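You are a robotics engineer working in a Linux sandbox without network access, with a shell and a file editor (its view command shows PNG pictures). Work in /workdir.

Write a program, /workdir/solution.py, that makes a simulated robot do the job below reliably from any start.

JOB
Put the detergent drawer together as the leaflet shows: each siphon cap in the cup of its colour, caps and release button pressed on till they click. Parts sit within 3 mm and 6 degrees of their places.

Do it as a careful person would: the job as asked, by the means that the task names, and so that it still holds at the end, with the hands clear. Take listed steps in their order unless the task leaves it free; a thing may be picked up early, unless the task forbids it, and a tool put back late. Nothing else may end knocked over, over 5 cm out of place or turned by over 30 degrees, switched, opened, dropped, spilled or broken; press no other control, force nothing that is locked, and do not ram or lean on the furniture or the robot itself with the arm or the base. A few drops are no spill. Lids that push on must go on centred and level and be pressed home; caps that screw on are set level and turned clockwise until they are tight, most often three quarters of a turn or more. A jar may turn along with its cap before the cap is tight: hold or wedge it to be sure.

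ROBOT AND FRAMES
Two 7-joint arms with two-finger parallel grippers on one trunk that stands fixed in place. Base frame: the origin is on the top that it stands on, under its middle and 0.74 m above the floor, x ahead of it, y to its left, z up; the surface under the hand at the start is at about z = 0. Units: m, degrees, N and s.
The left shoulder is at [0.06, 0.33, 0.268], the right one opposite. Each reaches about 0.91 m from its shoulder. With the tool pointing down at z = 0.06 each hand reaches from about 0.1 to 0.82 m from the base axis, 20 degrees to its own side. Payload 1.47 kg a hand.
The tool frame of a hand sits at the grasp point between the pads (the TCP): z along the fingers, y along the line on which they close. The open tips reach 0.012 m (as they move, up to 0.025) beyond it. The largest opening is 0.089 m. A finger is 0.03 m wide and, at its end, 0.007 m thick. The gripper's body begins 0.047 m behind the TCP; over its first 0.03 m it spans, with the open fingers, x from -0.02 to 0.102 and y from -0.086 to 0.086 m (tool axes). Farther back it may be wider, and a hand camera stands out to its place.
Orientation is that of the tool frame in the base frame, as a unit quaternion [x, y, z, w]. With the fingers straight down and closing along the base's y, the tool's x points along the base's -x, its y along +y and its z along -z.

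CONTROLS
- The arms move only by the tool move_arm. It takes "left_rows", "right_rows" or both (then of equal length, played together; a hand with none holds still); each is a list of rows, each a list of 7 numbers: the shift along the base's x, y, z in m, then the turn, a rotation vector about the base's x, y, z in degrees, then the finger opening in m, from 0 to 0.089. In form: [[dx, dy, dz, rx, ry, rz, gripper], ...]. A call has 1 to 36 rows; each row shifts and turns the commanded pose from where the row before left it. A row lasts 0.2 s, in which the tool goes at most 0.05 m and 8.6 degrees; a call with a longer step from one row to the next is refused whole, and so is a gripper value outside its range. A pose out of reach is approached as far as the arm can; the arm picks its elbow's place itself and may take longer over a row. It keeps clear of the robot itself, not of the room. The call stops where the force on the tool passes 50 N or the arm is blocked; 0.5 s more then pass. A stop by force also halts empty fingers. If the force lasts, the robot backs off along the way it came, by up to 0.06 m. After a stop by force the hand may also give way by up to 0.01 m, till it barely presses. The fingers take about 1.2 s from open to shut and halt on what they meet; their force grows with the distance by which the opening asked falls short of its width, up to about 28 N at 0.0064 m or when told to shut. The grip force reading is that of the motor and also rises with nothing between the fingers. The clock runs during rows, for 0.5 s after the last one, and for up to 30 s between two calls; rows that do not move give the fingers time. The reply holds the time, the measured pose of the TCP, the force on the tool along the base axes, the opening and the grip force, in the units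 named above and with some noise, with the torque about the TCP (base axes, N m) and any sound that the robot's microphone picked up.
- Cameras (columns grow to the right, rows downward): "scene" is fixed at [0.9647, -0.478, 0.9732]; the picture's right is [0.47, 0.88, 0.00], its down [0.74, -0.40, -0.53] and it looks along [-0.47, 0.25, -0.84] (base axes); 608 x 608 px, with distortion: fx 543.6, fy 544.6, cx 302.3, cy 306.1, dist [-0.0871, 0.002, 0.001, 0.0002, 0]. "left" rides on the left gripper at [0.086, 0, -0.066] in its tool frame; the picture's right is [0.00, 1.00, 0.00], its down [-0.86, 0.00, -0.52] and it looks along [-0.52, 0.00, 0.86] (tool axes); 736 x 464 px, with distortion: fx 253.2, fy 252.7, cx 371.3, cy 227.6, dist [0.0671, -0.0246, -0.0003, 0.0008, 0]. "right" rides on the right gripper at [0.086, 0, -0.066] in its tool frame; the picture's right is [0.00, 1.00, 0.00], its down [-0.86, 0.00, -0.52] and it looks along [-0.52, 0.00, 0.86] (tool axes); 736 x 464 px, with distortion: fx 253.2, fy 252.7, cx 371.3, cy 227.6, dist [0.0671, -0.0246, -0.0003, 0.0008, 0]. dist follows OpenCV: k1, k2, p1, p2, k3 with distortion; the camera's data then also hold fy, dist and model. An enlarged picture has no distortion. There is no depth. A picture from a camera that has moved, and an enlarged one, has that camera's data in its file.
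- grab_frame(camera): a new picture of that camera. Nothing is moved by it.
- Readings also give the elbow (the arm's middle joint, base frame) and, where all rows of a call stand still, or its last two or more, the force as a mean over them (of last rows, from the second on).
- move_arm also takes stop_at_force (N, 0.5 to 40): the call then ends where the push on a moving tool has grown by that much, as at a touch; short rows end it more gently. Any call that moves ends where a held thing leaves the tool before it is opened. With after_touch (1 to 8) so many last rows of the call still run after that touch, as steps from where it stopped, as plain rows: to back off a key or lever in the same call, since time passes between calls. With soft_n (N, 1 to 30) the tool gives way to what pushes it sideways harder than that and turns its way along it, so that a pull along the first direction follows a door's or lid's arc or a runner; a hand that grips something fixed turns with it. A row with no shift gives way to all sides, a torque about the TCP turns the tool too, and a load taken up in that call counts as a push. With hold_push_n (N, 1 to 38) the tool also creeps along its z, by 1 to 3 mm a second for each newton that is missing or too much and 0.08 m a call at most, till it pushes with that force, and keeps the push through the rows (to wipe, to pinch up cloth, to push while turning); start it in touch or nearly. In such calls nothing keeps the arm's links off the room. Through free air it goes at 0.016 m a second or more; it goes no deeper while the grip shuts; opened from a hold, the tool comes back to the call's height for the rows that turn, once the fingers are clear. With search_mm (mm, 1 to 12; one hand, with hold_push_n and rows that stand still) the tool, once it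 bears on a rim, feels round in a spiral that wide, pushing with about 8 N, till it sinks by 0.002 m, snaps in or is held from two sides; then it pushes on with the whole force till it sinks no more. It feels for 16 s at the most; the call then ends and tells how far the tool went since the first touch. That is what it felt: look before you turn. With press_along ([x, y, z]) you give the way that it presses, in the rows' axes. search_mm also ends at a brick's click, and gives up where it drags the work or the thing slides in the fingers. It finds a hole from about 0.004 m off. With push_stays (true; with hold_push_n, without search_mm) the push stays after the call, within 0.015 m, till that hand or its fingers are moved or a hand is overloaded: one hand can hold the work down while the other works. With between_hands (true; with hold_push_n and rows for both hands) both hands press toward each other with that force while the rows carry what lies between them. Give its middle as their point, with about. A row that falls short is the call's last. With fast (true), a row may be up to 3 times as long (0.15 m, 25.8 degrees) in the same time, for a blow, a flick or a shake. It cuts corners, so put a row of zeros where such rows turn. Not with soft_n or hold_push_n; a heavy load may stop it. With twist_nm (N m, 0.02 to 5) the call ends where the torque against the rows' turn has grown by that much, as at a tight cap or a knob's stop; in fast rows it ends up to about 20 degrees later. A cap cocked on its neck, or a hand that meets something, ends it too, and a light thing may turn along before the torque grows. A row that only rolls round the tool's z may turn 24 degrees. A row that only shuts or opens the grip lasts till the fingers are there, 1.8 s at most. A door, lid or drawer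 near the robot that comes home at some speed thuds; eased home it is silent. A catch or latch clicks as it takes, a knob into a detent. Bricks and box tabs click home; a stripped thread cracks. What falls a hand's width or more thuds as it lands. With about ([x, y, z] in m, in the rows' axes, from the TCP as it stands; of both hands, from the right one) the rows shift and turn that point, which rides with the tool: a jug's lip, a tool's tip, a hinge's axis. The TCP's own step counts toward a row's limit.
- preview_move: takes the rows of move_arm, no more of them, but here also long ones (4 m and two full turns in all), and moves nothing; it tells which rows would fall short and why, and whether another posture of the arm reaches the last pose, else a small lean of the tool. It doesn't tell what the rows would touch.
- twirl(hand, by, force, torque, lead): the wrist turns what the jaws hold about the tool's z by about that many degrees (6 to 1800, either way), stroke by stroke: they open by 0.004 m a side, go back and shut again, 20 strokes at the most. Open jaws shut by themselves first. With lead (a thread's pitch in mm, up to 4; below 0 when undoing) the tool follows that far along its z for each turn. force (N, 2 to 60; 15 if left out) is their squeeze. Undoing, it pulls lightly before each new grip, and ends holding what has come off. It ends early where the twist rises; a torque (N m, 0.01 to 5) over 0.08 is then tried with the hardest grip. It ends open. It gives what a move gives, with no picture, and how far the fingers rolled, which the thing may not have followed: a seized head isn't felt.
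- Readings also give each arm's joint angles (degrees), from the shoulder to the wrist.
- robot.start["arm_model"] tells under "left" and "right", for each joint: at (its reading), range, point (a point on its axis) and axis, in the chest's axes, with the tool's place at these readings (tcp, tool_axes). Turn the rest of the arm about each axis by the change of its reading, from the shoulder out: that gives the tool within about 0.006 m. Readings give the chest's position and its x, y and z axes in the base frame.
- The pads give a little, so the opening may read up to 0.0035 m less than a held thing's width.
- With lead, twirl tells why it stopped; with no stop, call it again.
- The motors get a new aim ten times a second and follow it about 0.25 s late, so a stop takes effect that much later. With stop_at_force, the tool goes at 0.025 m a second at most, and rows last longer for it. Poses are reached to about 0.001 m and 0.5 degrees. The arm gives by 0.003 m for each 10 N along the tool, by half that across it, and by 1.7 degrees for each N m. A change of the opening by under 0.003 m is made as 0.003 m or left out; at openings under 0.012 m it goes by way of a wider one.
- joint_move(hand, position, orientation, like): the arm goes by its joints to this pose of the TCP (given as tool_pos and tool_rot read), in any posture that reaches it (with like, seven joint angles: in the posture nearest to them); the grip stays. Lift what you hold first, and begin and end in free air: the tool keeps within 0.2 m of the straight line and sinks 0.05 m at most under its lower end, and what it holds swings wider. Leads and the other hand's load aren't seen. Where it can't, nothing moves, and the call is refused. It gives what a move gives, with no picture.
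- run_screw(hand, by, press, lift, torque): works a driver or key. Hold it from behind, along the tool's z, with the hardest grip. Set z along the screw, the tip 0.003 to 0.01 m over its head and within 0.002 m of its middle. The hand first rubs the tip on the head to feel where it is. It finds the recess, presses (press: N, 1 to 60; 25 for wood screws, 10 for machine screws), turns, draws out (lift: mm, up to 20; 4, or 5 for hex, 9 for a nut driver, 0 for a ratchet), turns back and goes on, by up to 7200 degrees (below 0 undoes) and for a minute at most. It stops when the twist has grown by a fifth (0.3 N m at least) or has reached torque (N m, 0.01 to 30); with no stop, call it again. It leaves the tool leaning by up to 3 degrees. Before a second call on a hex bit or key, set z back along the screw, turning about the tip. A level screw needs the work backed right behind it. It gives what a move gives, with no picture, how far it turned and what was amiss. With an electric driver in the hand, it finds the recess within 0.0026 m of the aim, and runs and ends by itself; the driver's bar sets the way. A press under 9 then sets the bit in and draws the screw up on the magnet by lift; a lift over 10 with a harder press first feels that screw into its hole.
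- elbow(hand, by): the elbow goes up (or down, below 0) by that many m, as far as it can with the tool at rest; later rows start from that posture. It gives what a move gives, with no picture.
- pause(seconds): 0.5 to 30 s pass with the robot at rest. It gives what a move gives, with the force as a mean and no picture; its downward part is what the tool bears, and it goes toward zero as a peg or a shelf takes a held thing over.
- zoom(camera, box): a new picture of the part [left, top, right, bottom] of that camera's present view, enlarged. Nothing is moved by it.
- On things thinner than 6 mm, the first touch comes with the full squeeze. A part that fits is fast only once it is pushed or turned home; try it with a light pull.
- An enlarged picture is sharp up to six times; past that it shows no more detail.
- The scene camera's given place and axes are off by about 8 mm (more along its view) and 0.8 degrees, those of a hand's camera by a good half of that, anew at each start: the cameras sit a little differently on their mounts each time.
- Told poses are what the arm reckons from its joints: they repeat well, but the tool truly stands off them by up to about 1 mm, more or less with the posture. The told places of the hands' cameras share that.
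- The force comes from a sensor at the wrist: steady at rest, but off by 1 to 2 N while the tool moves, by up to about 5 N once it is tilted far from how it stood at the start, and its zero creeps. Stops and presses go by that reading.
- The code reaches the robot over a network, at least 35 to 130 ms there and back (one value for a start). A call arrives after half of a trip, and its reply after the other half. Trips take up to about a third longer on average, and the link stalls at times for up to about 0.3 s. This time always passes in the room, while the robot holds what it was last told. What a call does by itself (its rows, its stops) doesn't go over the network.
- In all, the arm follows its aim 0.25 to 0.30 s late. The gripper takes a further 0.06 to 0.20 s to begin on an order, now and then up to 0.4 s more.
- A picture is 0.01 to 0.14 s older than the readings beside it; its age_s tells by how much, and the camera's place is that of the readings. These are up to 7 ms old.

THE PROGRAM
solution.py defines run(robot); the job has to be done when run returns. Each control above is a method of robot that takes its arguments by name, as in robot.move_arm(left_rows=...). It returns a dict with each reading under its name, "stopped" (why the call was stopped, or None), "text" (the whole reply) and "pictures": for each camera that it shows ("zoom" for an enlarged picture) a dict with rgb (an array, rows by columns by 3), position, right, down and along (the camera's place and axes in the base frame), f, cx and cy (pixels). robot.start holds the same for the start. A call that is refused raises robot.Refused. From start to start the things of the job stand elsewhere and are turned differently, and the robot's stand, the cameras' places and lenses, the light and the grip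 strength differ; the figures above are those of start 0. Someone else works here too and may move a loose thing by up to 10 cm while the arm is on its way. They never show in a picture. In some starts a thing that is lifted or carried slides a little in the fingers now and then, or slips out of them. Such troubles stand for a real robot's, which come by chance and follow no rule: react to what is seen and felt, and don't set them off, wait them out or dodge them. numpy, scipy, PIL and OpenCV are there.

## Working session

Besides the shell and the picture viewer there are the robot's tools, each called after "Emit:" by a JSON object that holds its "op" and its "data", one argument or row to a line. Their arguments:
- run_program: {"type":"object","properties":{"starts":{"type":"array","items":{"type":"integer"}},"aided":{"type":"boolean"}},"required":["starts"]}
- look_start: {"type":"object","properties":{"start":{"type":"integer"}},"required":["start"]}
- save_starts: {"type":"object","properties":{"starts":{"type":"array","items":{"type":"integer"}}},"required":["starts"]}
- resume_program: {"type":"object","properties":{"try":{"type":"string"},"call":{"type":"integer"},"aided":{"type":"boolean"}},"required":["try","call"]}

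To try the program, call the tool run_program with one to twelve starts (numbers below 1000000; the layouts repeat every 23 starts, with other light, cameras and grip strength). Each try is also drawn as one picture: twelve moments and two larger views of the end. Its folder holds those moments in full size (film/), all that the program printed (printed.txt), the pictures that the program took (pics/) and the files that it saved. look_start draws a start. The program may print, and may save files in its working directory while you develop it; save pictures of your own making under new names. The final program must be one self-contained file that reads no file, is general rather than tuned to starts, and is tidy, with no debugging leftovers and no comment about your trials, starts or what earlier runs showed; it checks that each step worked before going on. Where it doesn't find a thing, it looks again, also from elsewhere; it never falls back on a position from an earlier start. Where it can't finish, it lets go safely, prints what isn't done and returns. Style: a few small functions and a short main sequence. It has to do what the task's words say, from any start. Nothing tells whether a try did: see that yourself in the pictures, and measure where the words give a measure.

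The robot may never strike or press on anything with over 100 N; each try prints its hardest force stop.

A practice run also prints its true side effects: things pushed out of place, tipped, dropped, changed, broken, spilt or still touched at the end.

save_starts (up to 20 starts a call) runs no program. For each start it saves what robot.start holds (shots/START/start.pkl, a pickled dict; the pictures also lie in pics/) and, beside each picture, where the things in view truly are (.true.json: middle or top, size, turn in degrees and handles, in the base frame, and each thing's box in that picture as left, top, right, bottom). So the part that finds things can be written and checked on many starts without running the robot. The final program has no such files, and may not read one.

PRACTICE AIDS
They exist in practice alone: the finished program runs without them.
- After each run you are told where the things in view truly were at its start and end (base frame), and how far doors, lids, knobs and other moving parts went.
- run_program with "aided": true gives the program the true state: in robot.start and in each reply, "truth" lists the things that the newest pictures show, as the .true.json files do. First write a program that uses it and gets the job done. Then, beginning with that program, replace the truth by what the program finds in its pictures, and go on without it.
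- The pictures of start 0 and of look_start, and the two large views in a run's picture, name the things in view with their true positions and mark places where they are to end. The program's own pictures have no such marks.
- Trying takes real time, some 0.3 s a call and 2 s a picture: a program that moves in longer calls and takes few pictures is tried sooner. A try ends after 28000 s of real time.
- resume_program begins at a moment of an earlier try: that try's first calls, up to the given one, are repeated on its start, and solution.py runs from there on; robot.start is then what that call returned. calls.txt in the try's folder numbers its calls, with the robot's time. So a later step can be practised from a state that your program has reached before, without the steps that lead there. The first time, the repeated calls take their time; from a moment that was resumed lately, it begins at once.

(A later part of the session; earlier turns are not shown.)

```bash
cd /workdir; cat src/c_vision.py
```

```text
# ---------------------------------------------------------------- seeing

# Colours are the logarithms of red and blue over green. HUES gives each strong colour's hue and least saturation.
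TABLE_TINT, BROWN, ASIDE = np.array([[.19, -.22], [2.25, -2.6], [.76, .65]])
HUES = {'blue': (137, .3), 'green': (-142, .35), 'red': (-2, .6), 'orange': (-63, .75)}
# How far a pose may be off, in shift and turn.
UNMOVED, ON_TABLE = np.array([[.8, .8, .4, .2, .2, .5], [5, 5, .5, .3, .3, 6]])
SNUG, LOOSE, ASKEW = np.array([[.7, .7, .3, .4, .4, .7], [2, 2, 5, 4, 4, 3], [5, 5, 8, 12, 12, 8]])
GRIPPED, SLID = np.array([[1, .7, .4, 1, 2, 1], [1, .7, 3, 1, 2, 1]])
SHIFTED, SWUNG = np.array([[5, 1.5, 6, 3, 10, 3], [10, 2, 10, 4, 25, 4]])
SEEN, EVIDENT = .62, 90
TABLE = np.array([720, 422, 0])  # half its length and depth
LEAFLET_LEAN = pose(turn=-30 * X)
LEAFLET = as_boxes([(-210, 210, 0, 8, 0, 305), (-130, 130, 0, 150, 0, 305)])
LEAFLET_FOOT = as_boxes([(-207, 207, 0, 190, -20, -2)])
Fit = namedtuple('Fit', 'T quality evidence')


class View:
    """An undistorted picture with its camera's pose. Its colours are taken relative to the table's."""

    def __init__(self, picture, mount, cast):
        self.told = pose(1000 * np.asarray(picture['position']))
        self.told[:3, :3] = np.transpose([picture['right'], picture['down'], picture['along']])
        self.T = self.told @ mount
        self.focal, self.middle = picture['f'], np.array([picture['cx'], picture['cy']])
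        self.rgb = cv2.GaussianBlur(picture['rgb'].astype('f4'), (0, 0), .8)
        self.size = np.array(self.rgb.shape[1::-1])
        self.chroma = np.log((self.rgb[..., ::2] + 4) / (self.rgb[..., 1:2] + 4))
        self.cast, self.colours, self.glare = cast, {}, self.rgb.max(2) > 242
        self.clear = np.ones(self.size[::-1], bool)

    def leave_out(self, solids, within=np.inf):
        self.clear &= ~self.outline(solids, within)

    def project(self, points):
        local = carry(inv(self.T), points)
        return self.focal * local[..., :2] / np.maximum(local[..., 2:], 5) + self.middle

    def on_level(self, pixel, height):
        """Where the pixel's ray comes down to that height."""
        ray = self.T[:3, :3] @ [*(pixel - self.middle) / self.focal, 1]
        return self.T[:3, 3] + ray * (height - self.T[2, 3]) / min(ray[2], -1e-3)

    def scale(self, point):
        return self.focal / max(5, carry(inv(self.T), point)[0, 2])

    def sample(self, image, pixels):
        """The image's values at the pixels; 0 beyond its border."""
        x, y = np.moveaxis(np.clip(np.rint(pixels), 0, self.size - 1).astype(int), -1, 0)
        return image[y, x] * (abs(pixels - self.size / 2) < self.size / 2 - 2).all(-1)

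    def outline(self, solids, within=np.inf):
        """The pixels that are covered by those convex solids that begin within a distance."""
        mask = np.zeros(self.size[::-1], 'u1')
        for points in solids:
            depths = carry(inv(self.T), points)[:, 2:] - 15
            ahead = depths[:, 0] > 0
            if ahead.any() and depths.min() < within - 15:
                shares = (depths[ahead] / (depths[ahead] - depths[~ahead].T))[..., None]
                cuts = points[ahead, None] * (1 - shares) + points[~ahead] * shares
                pixels = self.project(np.vstack([points[ahead], *cuts]))
                cv2.fillConvexPoly(mask, cv2.convexHull(pixels.astype('i4')), 1)
        return mask > 0

    def shows(self, colour):
        """How far each pixel has a colour, from 0 to 1."""
        if colour not in self.colours:
            chroma, lit = np.float32(self.chroma - self.cast), self.rgb.max(2)
            if colour == 'table':
                share = (lit > 30) & (abs(chroma @ BROWN - 1.2) < .55) & (abs(chroma @ ASIDE) < .065)
            elif colour == 'white':
                grey = (lit > 50) & (chroma @ BROWN > -.9) & (abs(chroma @ ASIDE) < .12)
                share = np.clip(1.25 - chroma @ BROWN / .7, 0, 1) * grey
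            else:
                hue, least = HUES[colour]
                along = chroma @ pose(turn=hue * Z)[:2, 0]
                share = (lit > 25) & (along > least) & (along > .88 * norm(chroma))
            self.colours[colour] = np.float32(share)
        return self.colours[colour]

    def may_show(self, colour):
        """As shows, but next to a strong colour the overexposed pixels count as well."""
        share = self.shows(colour)
        return np.maximum(share, self.glare * cv2.dilate(share, np.ones((41, 41)))) if colour in HUES else share

    def spots(self, colour):
        """The places of the patches of a colour, each with a vote that grows with the bare table round it.

        White is taken at two strengths, to tell white things from a sheen on the table.
        """
        for strength in (.7, .95) if colour == 'white' else (.5,):
            bare = (self.shows('table') > 0) | (self.shows('white') > 0) & (self.shows('white') < strength - .05)
            patches = np.uint8((self.shows(colour) > strength) & self.clear)
            _, labels, stats, middles = cv2.connectedComponentsWithStats(patches)
            for label in np.flatnonzero(stats[1:, 4] > 12) + 1:
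                place = self.on_level(middles[label], 18)
                area = stats[label, 4] / self.scale(place) ** 2
                if (700 if colour == 'white' else 80) < area < 40000 and norm(place[:2]) < 1150:
                    near, far = (cv2.dilate(np.uint8(labels == label), np.ones((k, k))) for k in (7, 13))
                    border = (far > near) & self.clear
                    yield [*place, .1 + bare[border].sum() / (border.sum() + 20)]


def colour_cast(views):
    """A camera's colour cast, from the table's brown in its views."""
    chroma = np.vstack([view.chroma[view.clear & (view.rgb[..., 1] > 40)][::11] for view in views])
    chroma = chroma[(abs(chroma @ ASIDE) < .12) & (abs(chroma @ BROWN - 1.2) < 1)]
    brown = chroma[np.argsort(chroma @ BROWN)][int(.7 * len(chroma)):int(.95 * len(chroma))].mean(0)
    for _ in range(3):
        brown = np.average(chroma, 0, np.exp(-(norm(chroma - brown) / .05) ** 2) + 1e-12)
    return brown - TABLE_TINT


def likely_spots(views, colour):
    """The places where the views show patches of a colour, with their votes, the likeliest first."""
    spots = np.array([spot for view in views for spot in view.spots(colour)]).reshape(-1, 4)
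    while len(spots):
        near = norm(spots[:, None, :2] - spots[:, :2]) < 40
        group = near[(near @ spots[:, 3]).argmax()]
        yield np.average(spots[group, :3], 0, spots[group, 3]), spots[group, 3].sum()
        spots = spots[~group]


def anneal(score, first, scatters, count=500):
    """Looks for the best-scoring row: keeps the best few and scatters new ones round them, ever more narrowly."""
    rows = first
    for stage, scatter in enumerate(scatters):
        best = rows[np.argsort(-score(rows, stage))[:25]]
        parents = best[chance.integers(len(best), size=count)]
        rows = np.vstack([best, parents + chance.normal(size=(count, len(scatter))) @ scatter])
    return rows[score(rows, len(scatters)).argmax()]


def find_leaflet(views):
    """The pose of the leaflet's foot: where a leaning white board with bare table round it fits all views."""
    along, up = np.linspace(-190, 190, 7), np.array([20, 70, 130])
    face = [(x, 0, z) for x in along for z in (6, 18, 110, 200, 280)]
    face += [(s * x, 0, z) for s in (-1, 1) for x in (206, 196) for z in up]
    beside = [(s * x, 0, z) for s in (-1, 1) for x in (215, 228) for z in up]
    before = [(x, y, 0) for x in along for y in (-5, -16)]
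    points = np.vstack([carry(LEAFLET_LEAN, np.array(face + beside)), before])
    weights = np.r_[np.ones(len(face)), np.full(len(beside), -2), np.full(len(before), -1.5)]
    signs = [(view.shows('white') - view.shows('table')) * view.clear for view in views]

    def score(rows, stage):
        placed = carry(pose(rows * [1, 1, 0], rows * Z), points)
        return sum(view.sample(sign, view.project(placed)) for view, sign in zip(views, signs)) @ weights

    first = chance.uniform([0, -900, 0], [1000, 900, 360], (20000, 3))
    best = anneal(score, first, [np.diag([k, k, k / 3]) for k in (30, 20, 12, 8, 4, 2)], 1200)
    return pose(best * [1, 1, 0], best * Z)


def find_table(views, leaflet):
    """The pose of the middle of the table's top, turned about as the leaflet is."""
    signs = [(2 * view.shows('table') - 1) * view.clear for view in views]
    along, beside = np.linspace(-.9, .9, 31)[:, None, None], np.array([-45, -25, -10, 10, 25, 45])
    shifts = np.arange(-400, 401, 8)

    def centred(frame, way, other):
        """How clearly the table ends on both sides along a way, and the frame shifted midway between those ends."""
        scores = 0
        for side in (1, -1):
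            offsets = shifts[:, None, None, None] + side * (TABLE @ way + beside[:, None])
            points = carry(frame, offsets * way + along * TABLE * other)
            seen = sum(view.sample(sign, view.project(points)) for view, sign in zip(views, signs))
            scores += np.clip(seen, -2, 2).sum(1) @ -np.sign(beside)
        return scores.max(), frame @ pose(shifts[scores.argmax()] * way)

    frames = leaflet @ pose(turn=np.arange(-30, 31, 1.5)[:, None] * Z)
    _, frame = max((centred(T, Y, X) for T in frames), key=lambda entry: entry[0])
    return centred(frame, X, Y)[1]


def guesses(view, thing, spot, others):
    """The resting poses near a spot whose silhouettes best match the patch of the thing's colour."""
    shrink = min(1, np.clip(thing.radius, 20, 45) / thing.radius / view.scale(spot))
    known = view.outline([carry(other.T, solid) for other in others for solid in other.solids
                          if other.colour == thing.colour and other not in thing.riders])
    share = view.shows(thing.colour)
    contrast = np.tanh(8 * (share - cv2.blur(share, (int(5 / shrink) * 2 + 1,) * 2)))
    signs = (share - .5 + contrast / 2) * (view.clear & ~known)
    half = int(1.5 * thing.radius * view.scale(spot) * shrink) + 6
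    span = half + int((thing.radius / 2 + 45) * view.scale(spot) * shrink)
    pixel = view.project(spot)[0]
    signs = cv2.resize(signs, None, fx=shrink, fy=shrink, interpolation=cv2.INTER_AREA)
    signs = cv2.warpAffine(signs, np.c_[np.eye(2), span - ((pixel + .5) * shrink - .5)], (2 * span + 1,) * 2)
    found = []
    for rest, spin in itertools.product(thing.rests, spins(6 if thing.radius > 60 else 12)):
        centre = thing.centre(spin @ rest)
        T = pose(view.on_level(pixel, centre[2]) - centre) @ spin @ rest
        shape = np.zeros((2 * half + 1,) * 2, 'u1')
        for solid in thing.solids:
            hull = cv2.convexHull(np.int32(((view.project(carry(T, solid)) - pixel) * shrink + half) * 8))
            cv2.fillConvexPoly(shape, hull, 1, shift=3)
        outer, inner = cv2.dilate(shape, np.ones((7, 7))) - shape, shape - cv2.erode(shape, np.ones((7, 7)))
        pattern = np.float32(shape / shape.sum() + inner / inner.sum() - 2 * outer / outer.sum()) / 4
        _, score, _, at = cv2.minMaxLoc(cv2.matchTemplate(signs, pattern, cv2.TM_CCORR))
        place = view.on_level(pixel + (np.array(at) + half - span) / shrink, centre[2])
        found.append((score, pose(place - centre) @ spin @ rest))
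    found.sort(key=lambda entry: -entry[0])
    chosen = []
    for score, T in found:
        good = score > max(.2, found[0][0] - .15)
        if good and len(chosen) < 12 and all(thing.apart(T, old) > .45 * thing.radius for old in chosen):
            chosen.append(T)
    return chosen


class Edges:
    """The edges of a thing and its riders as they should show in a view, and the picture's own edges across them."""

    def __init__(self, view, thing, T, others):
        self.view, members, eye = view, [thing, *thing.riders], view.T[:3, 3]
        self.colour = np.max([view.may_show(colour) for colour in {member.colour for member in members}], 0)
        poses = {other: other.T for other in others} | {thing: T}
        poses |= {rider: T @ inv(thing.T) @ rider.T for rider in thing.riders}
        seen = [member.edges_seen(poses[member], eye) for member in members]
        owners = np.repeat(members, [len(points) for points, *_ in seen])
        points, tangents, normals, outline = map(np.concatenate, zip(*seen))
        shown = view.sample(view.clear, view.project(points)) & (points[:, 2] > thing.sunk)
        for other, there in poses.items():
            covered = hidden(carry(inv(there), points), carry(inv(there), eye)[0], other.cores).any(1)
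            shown &= (owners == other) | ~covered
        self.share = shown.mean()
        self.points = points[shown]
        self.pixels = view.project(self.points)
        self.stretch = view.project(self.points + tangents[shown]) - self.pixels
        self.along, self.weights = unit(self.stretch), norm(self.stretch) * np.where(outline[shown], 1, .5)
        self.across = self.along[:, ::-1] * [1, -1]
        outward = view.project(self.points + normals[shown]) - self.pixels
        self.across *= np.where((outward * self.across).sum(1) < 0, -1, 1)[:, None]

    def slopes(self, about):
        """How far each point moves across its edge, in pixels, for a shift and a turn of the thing."""
        view = self.view
        depth = carry(inv(view.T), self.points)[:, 2:]
        slope = np.c_[view.focal * self.across, -((self.pixels - view.middle) * self.across).sum(1)]
        slope = slope / depth @ view.T[:3, :3].T
        return np.c_[slope, np.radians(np.cross(self.points - about, slope))]

    def peaks(self, reach):
        """The strength and the exact offset of the picture's edges within reach pixels of each point."""
        offsets = np.arange(-reach - 4, reach + 5)
        line = self.pixels[:, None] + self.across[:, None] * offsets[:, None]

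        def read(image, aside):
            pixels = np.float32(line + aside * self.along[:, None])
            return cv2.remap(image, pixels, None, cv2.INTER_LINEAR, borderMode=cv2.BORDER_REPLICATE)

        colour = sum(read(self.view.rgb, aside) for aside in (-2, 0, 2)) / 3
        rise = norm(colour[:, 4:-2] - colour[:, 2:-4]) * 90 / (colour[:, 3:-3].max(2) + 40)
        before, here, after = rise[:, :-2], rise[:, 1:-1], rise[:, 2:]
        strength = np.clip((here - 1.5) / (here + 2), 0, 1) * (here >= before) * (here > after)
        exact = offsets[4:-4] + np.clip((before - after) / np.minimum(2 * (before + after - 2 * here), -1e-6), -.5, .5)
        coloured = np.minimum(1, 2 * read(self.colour, 0))
        return strength * (.4 + .6 * np.maximum(coloured[:, 1:-7], coloured[:, 3:-5])), exact


def fit(views, thing, T, spread, others=(), axes=np.eye(3)):
    """Moves the thing's model from pose T onto the edges in the views.

    spread tells how far T may be off in shift and turn along the axes. The answer holds the pose, the share of the
    model's edges that was found, and the evidence: the length found, less the length missed.
    """
    start, about, state = T, thing.centre(T), np.zeros(6)
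    basis = np.kron(np.eye(2), axes) * spread
    scale = np.mean([view.scale(about) for view in views])
    close = max(1.2, .3 * scale)
    for search in (1, .3, 0, 0, 0):
        sides = [edges for view in views if len((edges := Edges(view, thing, T, others)).points) > 14]
        if not sides:
            return Fit(start, 0, -1000)
        J = np.vstack([edges.slopes(thing.centre(T)) for edges in sides]) @ basis
        lengths = np.concatenate([edges.weights for edges in sides])
        reach = int(np.clip(2.5 * search * norm(J).max(), 3 * close, 110))
        strength, offsets = map(np.vstack, zip(*[edges.peaks(reach) for edges in sides]))
        rows, weights = np.arange(len(J)), lengths / lengths.sum()
        if search:
            widths = np.geomspace(max(close, reach / 9), close, 5)
            blurred = [np.minimum(1, 2.5 * w * cv2.GaussianBlur(np.float32(strength), (6 * int(w) + 3, 1), w))
                       for w in widths]
            scatters = [np.linalg.cholesky(inv(np.eye(6) * 4 + J.T * weights @ J / w ** 2)).T for w in widths[:-1]]

            def score(steps, stage):
                found = blurred[stage][rows, np.clip(np.rint(steps @ J.T) + reach, 0, 2 * reach).astype(int)]
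                return found @ weights - .004 * ((state + steps) ** 2).sum(1)

            step = anneal(score, search * chance.normal(size=(1200, 6)) * chance.random((1200, 1)) ** .3, scatters, 300)
        else:
            nearest = (strength * np.exp(-(offsets / (2 * close)) ** 2)).argmax(1)
            strength, offsets, step = strength[rows, nearest], offsets[rows, nearest], np.zeros(6)
            for _ in range(4):
                trust = 200 / close ** 2 * weights * strength / (1 + (1.5 * (offsets - J @ step) / close) ** 2)
                step = np.linalg.solve(J.T * trust @ J + np.eye(6), J.T * trust @ offsets - state)
            quality = weights @ (np.minimum(1, 2 * strength) * (abs(offsets - J @ step) < close))
        state += step
        T = moved(start, *(basis @ state).reshape(2, 3), about)
    return Fit(T, quality * min(1, max(edges.share for edges in sides) / .2), (2 * quality - 1) * lengths.sum() / scale)


def convincing(found):
    """Whether a fit shows the thing; where much of it is in view, a smaller share of its edges will do."""
    return found.quality > SEEN or found.quality > SEEN - .08 and found.evidence > 2 * EVIDENT


def best_fit(view, thing, tries, others, axes=np.eye(3)):
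    """Fits from each try in turn: a pose, its spread, and by how many tenths the fit has to beat the earlier ones."""
    best = None
    for T, spread, margin in tries:
        found = fit([view], thing, T, spread, others, axes)
        if best is None or found.evidence > best.evidence + margin * (abs(best.evidence) / 10 + 6):
            best = found
        if best.quality > .93:
            break
    return best


def recognise(views, thing, spot, spread, others):
    """The fitted poses of the thing near a spot with their qualities, best first."""
    fits = [fit(views, thing, T, spread, others) for T in guesses(views[-1], thing, spot, others)]
    return sorted(fits, key=lambda found: -found.evidence)


class Search:
    """Looks for a part that may lie in any way on or in the known things, by the edges that they do not explain."""

    def __init__(self, views, part, spot, others):
        self.views, self.part, self.spot, self.others = views, part, spot, others
        self.origin = spot[:2] - 250
        self.ground = np.zeros((500, 500), 'f4')
        solids = [carry(other.T, solid) for other in others for solid in other.solids]
        for solid in sorted(solids, key=lambda solid: solid[:, 2].max()):
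            hull = cv2.convexHull(np.int32((solid[:, :2] - self.origin) * 8))
            cv2.fillConvexPoly(self.ground, hull, solid[:, 2].max(), shift=3)
        self.shades = [self.shade(view.T[:3, 3]) for view in views]
        self.distances = [self.edge_distances(view) for view in views]
        self.skin = part.edges[:, :3] + part.edges[:, 12:13] * unit(part.edges[:, 6:9] + part.edges[:, 9:12])

    def at(self, chart, points):
        x, y = np.moveaxis(np.clip(points[..., :2] - self.origin + .5, 0, 499).astype(int), -1, 0)
        return chart[y, x]

    def shade(self, eye):
        """Up to what height each place is hidden from the eye."""
        ground = cv2.erode(self.ground, np.ones((2, 2)))
        levels = []
        for share in np.arange(.01, 64 / eye[2], .005):
            toward_eye = np.c_[(1 - share) * np.eye(2), share * (eye[:2] - self.origin)]
            heights = cv2.warpAffine(ground, toward_eye, ground.shape, flags=cv2.WARP_INVERSE_MAP)
            levels.append((heights - share * eye[2]) / (1 - share))
        return np.max(levels, 0)

    def edge_distances(self, view):
        """For eight directions: how far each pixel is from an unexplained edge of the part's colour running so."""
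        rgb, scale = cv2.GaussianBlur(view.rgb, (0, 0), .8), view.scale(self.spot)
        slopes = np.array([cv2.Sobel(rgb, -1, k, 1 - k) for k in (1, 0)]) * 500 / (rgb.max(2, keepdims=True) + 40)
        dx, dy = np.take_along_axis(slopes, (slopes ** 2).sum(0).argmax(2)[None, ..., None], 3)[..., 0]
        found = (cv2.Canny(np.int16(dx), np.int16(dy), 30, 55, L2gradient=True) > 0) & view.clear
        found &= cv2.dilate(view.may_show(self.part.colour), np.ones((7, 7))) > .3
        near = [other for other in self.others if norm(other.centre() - self.spot) < 300]
        known = [Edges(view, other, other.T, self.others) for other in near]
        distances = []
        for x, y in spins(22.5)[:8, :2, 0]:
            explained = np.zeros(found.shape, 'u1')
            for edges in known:
                ends = edges.pixels[:, None] + edges.stretch[:, None] * [[-.6], [.6]]
                ends = np.int32(ends[abs(edges.along @ [x, y]) > .9] + .5)
                cv2.polylines(explained, list(ends), False, 1, int(scale) + 2)
            wanted = found & (abs(dx * x + dy * y) < .3 * np.hypot(dx, dy)) & (explained == 0)
            distances.append(cv2.distanceTransform(np.uint8(~wanted), cv2.DIST_L2, 3) / scale)
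        return np.minimum(distances, 100)

    def landed(self, T):
        """The poses moved up or down till the part just touches what lies under it."""
        points = carry(T, self.skin)
        return raised(T, (self.at(self.ground, points) - points[..., 2]).max(-1))

    def nudged(self, T, shift, turn):
        """The poses changed at random by about a shift, and by a turn that moves the part's ends about so far."""
        middle, half = self.part.outer[0]
        turns = chance.normal(size=T.shape[:-2] + (3,)) * np.degrees(turn / np.sqrt(half @ half - half ** 2))
        return self.landed(pose(chance.normal(size=turns.shape) * shift) @ T @ pose(middle, turns) @ pose(-middle))

    def score(self, T, blur, rows):
        """For each pose: the length of the part's edges that the views show, less some for those that they miss."""
        total = -.5 * self.part.centre(T)[:, 2]
        for view, shade, distances in zip(self.views, self.shades, self.distances):
            points, _, outline, shown = self.part.edges_facing(carry(inv(T), view.T[:3, 3]), rows)
            points = carry(T, points)
            pixels = view.project(points)
            stretch = view.project(points + self.part.edges[rows, 3:6] @ T[:, :3, :3].swapaxes(1, 2)) - pixels
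            shown &= view.sample(view.clear, pixels) & (points[..., 2] > self.at(shade, points))
            x, y = np.moveaxis(np.clip(pixels + .5, 0, view.size - 1).astype(int), -1, 0)
            way = np.rint(np.arctan2(stretch[..., 1], stretch[..., 0]) * 8 / np.pi).astype(int) % 8
            match = np.exp(-(distances[way, y, x] / blur) ** 2) - .3
            total += (shown * (1 + outline) * norm(stretch) * match).sum(1) / view.scale(self.spot)
        return total

    def candidates(self, count=16000):
        """A few likely poses: many are strewn about and let settle, then the better ones climb toward the edges."""
        part = self.part
        rests = np.array([pose(), *part.rests])
        T = pose(turn=chance.uniform(0, 360, (count, 1)) * Z) @ rests[chance.integers(len(rests), size=count)]
        T = self.nudged(pose(self.spot + chance.normal(size=(count, 3)) * 40 - part.centre(T)) @ T, 0, 10)
        for turn in (12, 8, 6, 4):
            lower = self.nudged(T, 0, turn)
            T = np.where((part.centre(lower)[:, 2] < part.centre(T)[:, 2])[:, None, None], lower, T)
        broods = T[:, None]
        for blur, keep in zip(np.geomspace(9, 1.3, 12), np.geomspace(500, 30, 12).astype(int)):
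            rows = chance.permutation(len(part.edges))[:130]
            T = broods.reshape(-1, 4, 4)
            scores = np.concatenate([self.score(T[k:k + 500], blur, rows) for k in range(0, len(T), 500)])
            scores = scores.reshape(len(broods), -1)
            best = broods[np.arange(len(broods)), scores.argmax(1)][np.argsort(-scores.max(1))[:keep], None]
            broods = np.concatenate([best, self.nudged(np.repeat(best, 3000 // keep, 1), blur / 2.5, blur / 2.5)], 1)
        chosen, marks = [], part.middle + [0 * Z, 9 * Z]
        for T in best[:, 0]:
            if len(chosen) < 5 and all(norm(carry(T - old, marks)).max() > 4 for old in chosen):
                chosen.append(T)
        return chosen


def unearth(views, part, spot, others):
    """The best fit near a spot of a part that is astray; it may also have stayed put, or fallen into its seat."""
    tries = [(T, LOOSE) for T in Search(views, part, spot, others).candidates()]
    tries += [(T, ON_TABLE) for T in [part.T, *guesses(views[-1], part, spot, others)[:6]]]
    if norm(part.centre(part.home()) - spot) < 150:
        tries += [(part.home(), SNUG), (raised(part.home(), 6), LOOSE), (raised(part.home(), part.entry / 2), LOOSE)]
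    best = max((fit(views, part, T, spread, others) for T, spread in tries), key=lambda found: found.evidence)
    flipped = [fit(views, part, T, LOOSE, others) for T in part.flips(best.T)]
    return max(best, *flipped, key=lambda found: found.evidence)
```

```bash
cd /workdir; cat src/b_robot.py; cat tmp/rb.py; cat tmp/resume_old.py
```

```text
# ---------------------------------------------------------------- the robot's shape

JOINT_OFFSETS = np.array([[0, 0, 0], [0, 0, 0], [0, 0, 293], [52.5, 0, 0], [-77.5, 0, 342.5], [0, 0, 0], [-76, 0, 97]])
JOINT_LOW = np.array([-172, -113, -172, 0, -172, -92, -172])
JOINT_HIGH = np.array([172, 115, 172, 177, 172, 175, 172])
SEEDS = [[swing, -10, -swing, 60, 0, 70, 0] for swing in (0, -35, 35, -70, 70)] + \
        [[s * swing, -30, -s * swing, 140, s * (190 - swing), -65, 0] for swing in (45, 75) for s in (-1, 1)]
FLANGE = pose(150 * Z, 180 * Z)
CAMERA = pose([86.3, 0, -65.9], -31.13 * Y) @ pose(turn=90 * Z)
DOWN = pose(turn=180 * Y)
LEANS = np.vstack([pose()[None], *[spins(60) @ pose(turn=lean * X) @ inv(spins(60)) for lean in (20, 40)]])
HEADROOM = 90
# The right arm stretched upward, from its shoulder: link, radius and the points along the link's middle.
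LINKS = [(0, 63, [(0, 0, -300)]), (0, 47, [(0, 0, -268), (0, 0, -120)]), (1, 47, [(0, 0, -100), (0, -15, 0)]),
         (2, 45, [(0, 20, 0), (0, 70, 0), (0, 70, 105), (0, 0, 110), (0, 0, 190)]),
         (3, 45, [(0, 0, 190), (52, 15, 293)]),
         (4, 43, [(52, 0, 293), (52, -60, 293), (-15, -45, 370), (-25, 0, 390), (-25, 0, 480)]),
         (5, 38, [(-25, 0, 480), (-25, -65, 570), (-25, -65, 635)]),
         (6, 40, [(-25, -40, 635), (-25, 0, 635), (-101, 0, 635), (-101, 0, 720)]), (6, 38, [(-55, 0, 660)])]
MAST = [(50, [(0, 0, 0), (0, 0, 40)]), (30, [(-85, 0, 80), (60, 0, 85)]), (26, [(0, 0, 90), (-230, 0, 900)])]
HAND = as_boxes([(-20, 30, -52, 52, -155, -47), (-38, 38, -38, 38, -190, -135), (-57, -20, -20, 20, -120, -82),
                 (30, 92, -15, 15, -112, -66), (92, 109, -15, 15, -100, -82)])


def beads(radius, path):
    """Balls along a path, as rows of (x, y, z, radius)."""
    path = np.array(path, float)
    points = [np.linspace(a, b, int(norm(b - a) // 45) + 1, endpoint=False) for a, b in zip(path, path[1:])]
    return [[*point, radius] for point in np.vstack([*points, path[-1]])]


MAST_BALLS = np.array([ball for radius, path in MAST for ball in beads(radius, path)])


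def fingertip(opening):
    """How far the fingers reach beyond the tool's point."""
    return np.sqrt(55 ** 2 - (opening / 2 - 8.5) ** 2) - 29.7


def hand_boxes(least, most):
    """The room that the hand takes up, in the tool's frame, while it opens from least to most."""
    near, far = least / 2, most / 2
    tip = fingertip(np.clip(17, least, most))
    finger = [(16, near + .6, far + 7, tip - 42, tip), (8, near + 1, far + 14, tip - 42, tip - 8),
              (13, near + 1, far + 24, tip - 60, tip - 34), (13, near + 10, far + 38, tip - 75, tip - 48),
              (13, near + 20, far + 50, tip - 85, tip - 58)]
    fingers = as_boxes([(-x, x, s * a, s * b, low, high) for x, a, b, low, high in finger for s in (-1, 1)])
    return np.vstack([fingers, HAND])


class Skeleton:
    """The kinematics of one arm; all methods take many postures at once."""

    def __init__(self, side):
        mirror = -1 if side == 'left' else 1
        self.base = np.array([60, -330 * mirror, 0])
        self.signs = np.array([mirror, 1, mirror, 1, mirror, 1, mirror])
        rows = np.array([[link, *ball] for link, radius, path in LINKS for ball in beads(radius, path)])
        self.link, self.radii = rows[:, 0].astype(int), rows[:, 4]
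        self.middles = (rows[:, 1:4] - np.cumsum([0 * Z, *JOINT_OFFSETS], 0)[self.link]) * [1, mirror, 1]

    def frames(self, q):
        """The frames of the shoulder, the seven links and the tool."""
        q = np.radians(np.atleast_2d(q)) * self.signs
        cos, sin = np.cos(q)[..., None], np.sin(q)[..., None]
        F = np.empty((len(q), 9, 4, 4))
        F[:, 0] = np.eye(4)
        F[:, 0, :3, 3] = self.base + 268 * Z
        for k in range(7):
            A, B = F[:, k], F[:, k + 1]
            i, j = (2, 0) if k % 2 else (0, 1)
            B[:] = A
            B[:, :3, 3] += A[:, :3, :3] @ JOINT_OFFSETS[k]
            B[..., i] = A[..., i] * cos[:, k] + A[..., j] * sin[:, k]
            B[..., j] = A[..., j] * cos[:, k] - A[..., i] * sin[:, k]
        F[:, 8] = F[:, 7] @ FLANGE
        return F

    def balls(self, F):
        return carry(F[:, self.link], self.middles[:, None])[:, :, 0]

    def solve(self, T, q, rounds):
        """Postures near q for the tool poses T, and whether they get there within the joints' ranges."""
        for _ in range(rounds):
            F = self.frames(q)
            axes = np.stack([F[:, k + 1, :3, 2 - k % 2] for k in range(7)], 1) * self.signs[:, None]
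            J = np.concatenate([np.cross(axes, F[:, 8:, :3, 3] - F[:, 1:8, :3, 3]), 300 * axes], 2)
            shift, turn = difference(F[:, 8], T)
            error = np.c_[shift, 300 * np.radians(turn)]
            step = np.degrees(J @ np.linalg.solve(J.swapaxes(1, 2) @ J + 100 * np.eye(6), error[..., None]))[..., 0]
            q = q + step / np.maximum(1, abs(step).max(1, keepdims=True) / 30)
            q[:, :6] = np.clip(q[:, :6], JOINT_LOW[:6], JOINT_HIGH[:6])
        return q, norm(error) < 3

    def postures(self, T, now):
        """Several postures, with the elbow swung and the wrist turned over, for each tool pose."""
        out = T[:, :3, 3] - self.base
        bearing = np.degrees(np.arctan2(out[:, 1], out[:, 0])) * self.signs[0]
        q = np.array([now, *SEEDS]) + np.zeros((len(T), 1, 1))
        q[:, 1:, 0] += bearing[:, None]
        q, T = q.reshape(-1, 7), np.repeat(T, q.shape[1], 0)
        R = self.frames(q)[:, 8, :3, :3].swapaxes(1, 2) @ T[:, :3, :3]
        q[:, 6] += np.degrees(np.arctan2(R[:, 1, 0] - R[:, 0, 1], R[:, 0, 0] + R[:, 1, 1])) * self.signs[6]
        q, reached = self.solve(T, q, 14)
        q[:, 6] = (q[:, 6] + 180) % 360 - 180
        return q, reached


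class Arm(Skeleton):
    """One arm of the robot. T is its tool's pose; load is the part in its fingers, and grip that part's pose there."""

    def __init__(self, robot, side):
        super().__init__(side)
        self.robot, self.side = robot, side
        self.bias, self.mount, self.cast = np.zeros(3), np.eye(4), np.zeros(2)
        self.opening, self.load, self.grip, self.held = 89, None, None, 0
        self.other, self.room, self.barred = None, [], []
        lens = robot.start['pictures'][side]
        self.lens = lens['f'], np.array([lens['cx'], lens['cy']]), np.array(lens['rgb'].shape[1::-1])
        self.read(robot.start)
        ahead = carry(inv(self.T @ CAMERA), 1000 * np.array(lens['position']))[0] @ CAMERA[2, :3]
        self.camera = CAMERA @ pose(max(0, ahead) / CAMERA[2, 2] * Z)

    def read(self, reply):
        self.told = 1000 * np.array(reply[f'{self.side}_tool_pos'])
        self.T = pose(self.told + self.bias, np.degrees(Rotation.from_quat(reply[f'{self.side}_tool_rot']).as_rotvec()))
        self.q = np.array(reply[f'{self.side}_joint angles'])
        self.width = 1000 * reply[f'{self.side}_gripper_width']
        text = reply.get('text', '')
        self.stopped = reply.get('stopped') or ('out of reach' if 'out of reach' in text else None)
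        self.clicked = 'click' in text or 'snap' in text
        if self.load:
            self.load.T = self.T @ self.grip
            if self.width < self.held / 2:
                self.load.known, self.load.astray, self.load = False, True, None
                raise Setback('it has slipped out of the fingers')

    def rows(self, shift, turn, count):
        row = np.r_[shift / count / 1000, turn / count, self.opening / 1000]
        return {f'{self.side}_rows': [row.tolist()] * count}

    def move(self, target, speed=150, **options):
        """Moves the tool straight to a pose, at a speed in mm a second. Tells whether it went without a stop."""
        shift, turn = difference(self.T, target)
        count = int(max(norm(shift) / speed * 5, norm(turn) / 7)) + 1
        calls = (count + 35) // 36
        for _ in range(calls):
            self.read(self.robot.move_arm(**self.rows(shift / calls, turn / calls, -(-count // calls)), **options))
            if self.stopped:
                break
        return not self.stopped

    def can_dip(self, target):
        """Whether the robot itself agrees to a straight move to a pose and back."""
        shift, turn = difference(self.T, target)
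        (key, there), = self.rows(shift, turn, 10).items()
        return 'fall short' not in self.robot.preview_move(**{key: there + self.rows(-shift, -turn, 10)[key]})['text']

    def wiggle(self, size, push):
        """Bears down lightly while the tool circles sideways and rocks about the vertical."""
        phase = np.arange(13) * np.pi / 3
        swell = size * np.minimum(1, 3 * np.sin(phase / 4))
        path = swell[:, None] * np.c_[np.cos(phase), np.sin(phase), np.zeros((13, 3)), .5 * np.sin(1.5 * phase)]
        rows = np.array([[*step[:3] / 1000, *step[3:], self.opening / 1000] for step in np.diff(path, axis=0)])
        self.read(self.robot.move_arm(**{f'{self.side}_rows': rows.tolist()}, hold_push_n=push, press_along=[0, 0, -1]))

    def open_to(self, opening):
        self.opening = min(89, opening)
        self.move(self.T)

    def boxes(self):
        """The room that the hand and its load take up."""
        hand = hand_boxes(self.width, self.width)
        return np.vstack([hand, bounds(carry(self.grip, corners(self.load.outer)))]) if self.load else hand

    def solids(self, margin):
        """The arm as convex solids, to be left out of pictures."""
        ball = 1.2 * unit(np.vstack([CORNERS, np.eye(3), -np.eye(3)]))
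        hand = hand_boxes(self.width, self.width) + [0 * Z, [margin] * 3]
        return [middle + (radius + 6) * ball for *middle, radius in [*self.own_balls(), *MAST_BALLS]] + \
               [carry(self.T, corners(box[None])) for box in hand]

    def own_balls(self):
        return np.c_[self.balls(self.frames(self.q))[0], self.radii]

    def fixed_balls(self):
        """The mast, and the other arm with a berth round its moving links."""
        hand = np.c_[carry(self.other.T, np.array([[0, 0, -30], [40, 0, -100]])), [120, 105]]
        return np.vstack([MAST_BALLS, self.other.own_balls() + np.outer(self.link > 1, [0, 0, 0, 28]), hand])

    def gaps(self, q, boxes):
        """How much more than their safe distances the arm and the hand keep: from the robot, then from the room."""
        F, fixed = self.frames(q), self.fixed_balls()
        tool, balls, radii, link = F[:, 8], self.balls(F), self.radii, self.link
        moving = balls[:, link > 1], radii[link > 1]

        def between(these, their_radii, those, those_radii):
            squares = (these ** 2).sum(-1)[..., None] + (those ** 2).sum(-1)[..., None, :]
            squares -= 2 * these @ those.swapaxes(-1, -2)
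            return (np.sqrt(abs(squares)) - their_radii[:, None] - those_radii).min((1, 2))

        near_hand = np.concatenate([balls[:, link < 4], np.broadcast_to(fixed[:, :3], (len(F), len(fixed), 3))], 1)
        gaps = [between(*moving, fixed[:, :3], fixed[:, 3]) - 22,
                between(balls[:, link > 4], radii[link > 4], balls[:, link < 3], radii[link < 3]) - 8,
                ball_gap(carry(inv(tool), near_hand), np.r_[radii[link < 4], fixed[:, 3]], boxes) - 16,
                (moving[0][..., 2] - moving[1]).min(1) - 70]
        for T, solid in self.room:
            gaps += [ball_gap(carry(inv(T), moving[0]), moving[1], solid) - 20,
                     box_gap(boxes, inv(T) @ tool, solid) - 6]
        return np.array(gaps)

    def clearance(self, q, boxes):
        return self.gaps(q, boxes).min(0)

    def reach(self, T, boxes, rise=0):
        """For each tool pose: the best posture, at least rise higher, to come straight down from; and its cost."""
        rise = np.maximum(rise, HEADROOM - lowest(T, boxes))
        tops, reached = self.postures(raised(T, rise), self.q)
        each = len(tops) // len(T)
        way = abs(tops - self.q)
        cost = way.max(1) / 250 + (way[:, 4] / 130) ** 2 + (tops[:, 2] / 120) ** 2 + 6 * (tops[:, 5] < 0)
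        cost = np.where(reached, cost + self.barred_cost(tops), np.inf)
        q = tops.copy()
        for share in (1, .66, .33, 0) if rise.any() else (1,):
            live = np.flatnonzero(np.isfinite(cost))
            if len(live):
                q[live], reached = self.solve(raised(T, rise * share)[live // each], q[live], 1 if share == 1 else 3)
                slack = np.minimum(q[live] - JOINT_LOW, JOINT_HIGH - q[live]).min(1)
                slack = np.minimum(slack, abs(q[live, 5]) - 10)
                gap = self.clearance(q[live], boxes)
                strain = .4 * np.exp(-abs(slack) / 6) + .5 * np.exp(-abs(gap) / 15)
                strain += (abs(q - tops)[live].max(1) / 70) ** 2
                cost[live] += np.where(reached & (slack > 2) & (gap > 0), strain, np.inf)
        best = cost.reshape(-1, each).argmin(1) + each * np.arange(len(T))
        return tops[best], cost[best]

    def shortfall(self, starts, ends, steps):
        """By how much each straight way through the joints comes too near to something, or too low or high."""
        boxes = self.boxes()
        shares = np.linspace(0, 1, steps + 1)[1:, None, None]
        q = (starts + shares * (ends - starts)).reshape(-1, 7)
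        height = lowest(self.frames(q)[:, 8], boxes)
        first, last = self.gaps(np.vstack([self.q, ends[-1]]), boxes).T
        least = np.minimum(first, last.clip(0, 18 * (np.arange(len(last)) > 3))) - 2
        gaps = [*self.gaps(q, boxes) - least[:, None], height - HEADROOM + 15, 600 - height]
        return -np.min(gaps, 0).reshape(steps, -1).min(0, initial=0)

    def route(self, goal):
        """Postures that lead to the goal round all obstacles, or none."""
        def legs(rows):
            vias = np.clip(rows.reshape(-1, 2, 7), JOINT_LOW + 5, JOINT_HIGH - 5)
            ways = np.concatenate([np.tile(self.q, (len(vias), 1, 1)), vias, np.tile(goal, (len(vias), 1, 1))], 1)
            return ways[:, :-1].reshape(-1, 7), ways[:, 1:].reshape(-1, 7)

        def score(rows, stage):
            starts, ends = legs(rows)
            return -(norm(ends - starts) + 10 * self.shortfall(starts, ends, 4 + 2 * stage)).reshape(-1, 3).sum(1)

        if not self.shortfall(self.q, goal[None], 40)[0]:
            return [goal]
        for spread in (10, 20, 30, 45):
            first = np.linspace(self.q, goal, 4)[1:3].ravel()
            first = first + chance.normal(size=(200, 14)) * spread * chance.uniform(.2, 1.5, (200, 1))
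            starts, ends = legs(anneal(score, first, [np.eye(14) * spread * k for k in (.7, .5, .35, .25, .15)], 80))
            if self.shortfall(starts, ends, 30).max() < 3:
                skips = self.shortfall(starts[:2], ends[1:], 40)
                return list(np.delete(ends, skips.argmin(), 0) if skips.min() == 0 else ends)
        return []

    def stride(self, goal):
        """Goes some way through the joints toward a posture. Tells whether it is there, and whether the robot balked.

        The joints that twist the arm take short strides, as the robot may choose another posture after a long one.
        """
        longest, balked = 1 / np.ceil(abs(goal - self.q)[[2, 4, 5]].max() / 50 + .01), False
        for share in longest / 2 ** np.arange(4):
            way = np.linspace(self.q, self.q + share * (goal - self.q), 9)
            tools = self.frames(way)[:, 8]
            places = tools[:, :3, 3]
            bulge = norm(places - np.linspace(places[0], places[-1], 9)).max()
            if bulge < 130 and places[:, 2].min() > places[[0, -1], 2].min() - 30:
                try:
                    self.read(self.robot.joint_move(
                        hand=self.side, position=((places[-1] - self.bias) / 1000).tolist(), like=way[-1].tolist(),
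                        orientation=Rotation.from_matrix(tools[-1, :3, :3]).as_quat().tolist()))
                    break
                except self.robot.Refused:
                    balked |= share == 1
        else:
            self.move(tools[-1])
        if self.stopped == 'out of reach':
            return False, True
        if self.stopped:
            raise Setback(self.stopped)
        strayed = abs(self.q - way[-1]).max() > 25
        return share == 1 and not (strayed and self.clearance(self.q, self.boxes())[0] < 0), balked or strayed

    def follow(self, goal):
        """Goes straight through the joints to a posture, or backs off where the robot balks. True if it got there."""
        start, balks = self.q, 0
        for _ in range(12):
            there, balked = (True, False) if abs(goal - self.q).max() < 1.5 else self.stride(goal)
            balks += balked
            if there or balks > 2 or self.shortfall(self.q, goal[None], 20)[0] > 7:
                break
        if balks > 2 and not there and not self.shortfall(self.q, start[None], 20)[0]:
            self.stride(start)
        return there

    def bar(self, posture):
        """Shuns a posture from now on."""
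        self.barred.append(self.balls(self.frames(posture)))

    def barred_cost(self, q):
        return sum(6 * (norm(self.balls(self.frames(q)) - balls).max(1) < 80) for balls in self.barred)

    def rise(self):
        """Lifts the hand and its load over all loose things: straight up, or else slanting away from the arm's foot."""
        for slant in (0, 15, 30, 50):
            height = HEADROOM - lowest(self.T, self.boxes())
            away = slant * unit((self.T[:3, 3] - self.base) * [1, 1, 0])
            if height < 4 or self.move(pose(away) @ raised(self.T, height), 70):
                return
            if self.stopped != 'out of reach':
                break
        raise Setback(self.stopped)

    def spread_fingers(self):
        """Opens the empty fingers out of the camera's way, if they have the room."""
        if not self.load and self.width < 80 and self.clearance(self.q, hand_boxes(89, 89))[0] > -3:
            self.open_to(89)

    def withdraw(self):
        self.rise()
        self.spread_fingers()

    def travel(self, goal):
        """Goes to a posture. One to which there is no way is shunned from then on."""
        self.rise()
        for _ in range(2):
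            way = self.route(goal)
            if way and all(self.follow(posture) for posture in way):
                return time.sleep(.3)
        self.bar(goal)
        raise NoWay('no way there')

    def travel_to_best(self, postures, cost):
        """Goes to the cheapest of the postures to which there is a way."""
        for _ in range(3 if np.isfinite(cost.min()) else 0):
            with contextlib.suppress(NoWay):
                return self.travel(postures[cost.argmin()])
            cost = cost + self.barred_cost(postures)
        raise NoWay('no way there')
from r2 import *
import json
class Run:
    def __init__(s,run):
        s.z=[int(l.split()[0]) for l in open(f'runs/{run}/calls.txt') if l.split()[-1]=='zoom']
        s.files=sorted(glob.glob(f'runs/{run}/pics/*_zoom.png'),key=lambda f:int(f.split('/')[-1].split('_')[0]))
        s.mount,s.cast=np.eye(4),0
    def vw(s,c):
        f=s.files[s.z.index(c)];j=json.load(open(f[:-4]+'.json'));j['rgb']=cv2.imread(f)[...,::-1]
        v=View(j,s.mount,s.cast);v.raw=j['rgb'];return v
def tp(P,n,x,y,z,yaw,tilt=0): return true_pose(n,dict(centre=np.array([x,y,z])/1000,yaw=yaw,tilt=tilt),P)
def rebuild(run,srun,scall,d0,d1):
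    R,b,P=load(srun,scall);b.fence();r=Run(run);key=f'tmp/rb_{run}.pkl'
    if not os.path.exists(key):
        r.cast=colour_cast([r.vw(c) for c in r.z[1:6:2]]);dr=make_drawer();T0=tp(P,'drawer',*d0);marks=corners(dr.outer);S=[]
        for c in r.z[7:16]:
            v=r.vw(c);f=best_fit(v,dr,[(T0,np.array([8,8,6,2,2,3]),0)]*3,[])
            if f.quality>.75 and norm(v.T[:3,3]-dr.centre(T0))<290: S.append((v.told,carry(inv(v.T)@f.T,marks)))
        def errors(x):
            placed=carry(pose(x[6:9],x[9]*Z),marks)
            return np.concatenate([*[(carry(t@pose(x[:3],x[3:6]),s)-placed).ravel() for t,s in S],x[:3]/10,x[3:6],x[8:9]*3])
        x=least_squares(errors,[0]*6+[*T0[:2,3],0,heading_of(T0)]).x;print('views',len(S),x,abs(errors(x)[:-7]).max())
        pickle.dump((pose(x[:3],x[3:6]),r.cast),open(key,'wb'))
    r.mount,r.cast=b.arm.mount,b.arm.cast=pickle.load(open(key,'rb'))
    b.drawer.seen_at(tp(P,'drawer',*d1));return R,b,P,r
def s426(): return rebuild('058_start426','052_start334',245,(482,-254,23,-122),(488,-252,23,-122))
def s427(): return rebuild('058_start427','055_start404',174,(382,-265,23,-124),(383,-265,23,-124))
def _resume(robot):
    S = pickle.load(open('/workdir/runs/032_start240/state_446.pkl', 'rb')); st = S['bench']
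    now = robot.start
    robot.start = dict(now); robot.start['pictures'] = pickle.load(open('/workdir/shots/0/start.pkl', 'rb'))['pictures']
    b = Bench(robot)
    if st['side'] != b.arm.side: b.arm, b.idle = b.idle, b.arm
    vars(b).update(st['bench']); vars(b.arm).update(st['arm']); vars(b.idle).update(st['idle']); P = {t.name: t for t in b.things}
    for n, (v, r) in st['things'].items(): vars(P[n]).update(v); P[n].riders = [P[x] for x in r]
    _S['drawer'] = b.drawer
    arm, front = b.arm, P['front']
    arm.read(now); b.idle.read(now)
    arm.opening = 0
    b.track_drawer()
    front.T = raised(front.home(), 11); front.known = True
    arm.load, arm.held, arm.grip = front, 11.5, inv(arm.T) @ front.T
    b.track_load()
    log('over_seat', over_seat(front, .5), over_seat(front))
    mode = open('/workdir/tmp/mode.txt').read().strip()
    try:
        if mode == 'A': let_go(arm)
        else:
            arm.move(pose(arm.T[:3,3]) @ pose(turn=2.5*b.drawer.T[:3,0]) @ pose(-arm.T[:3,3]) @ arm.T); arm.move(raised(arm.T,-8),6,stop_at_force=4); draw_out(b)
            log('came out'); return
    except Setback as e:
        print('setback', e); recover(arm)
    try: fit_part(b, front)
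    except Setback as e: print('not done', e)
    put_away(arm)
```

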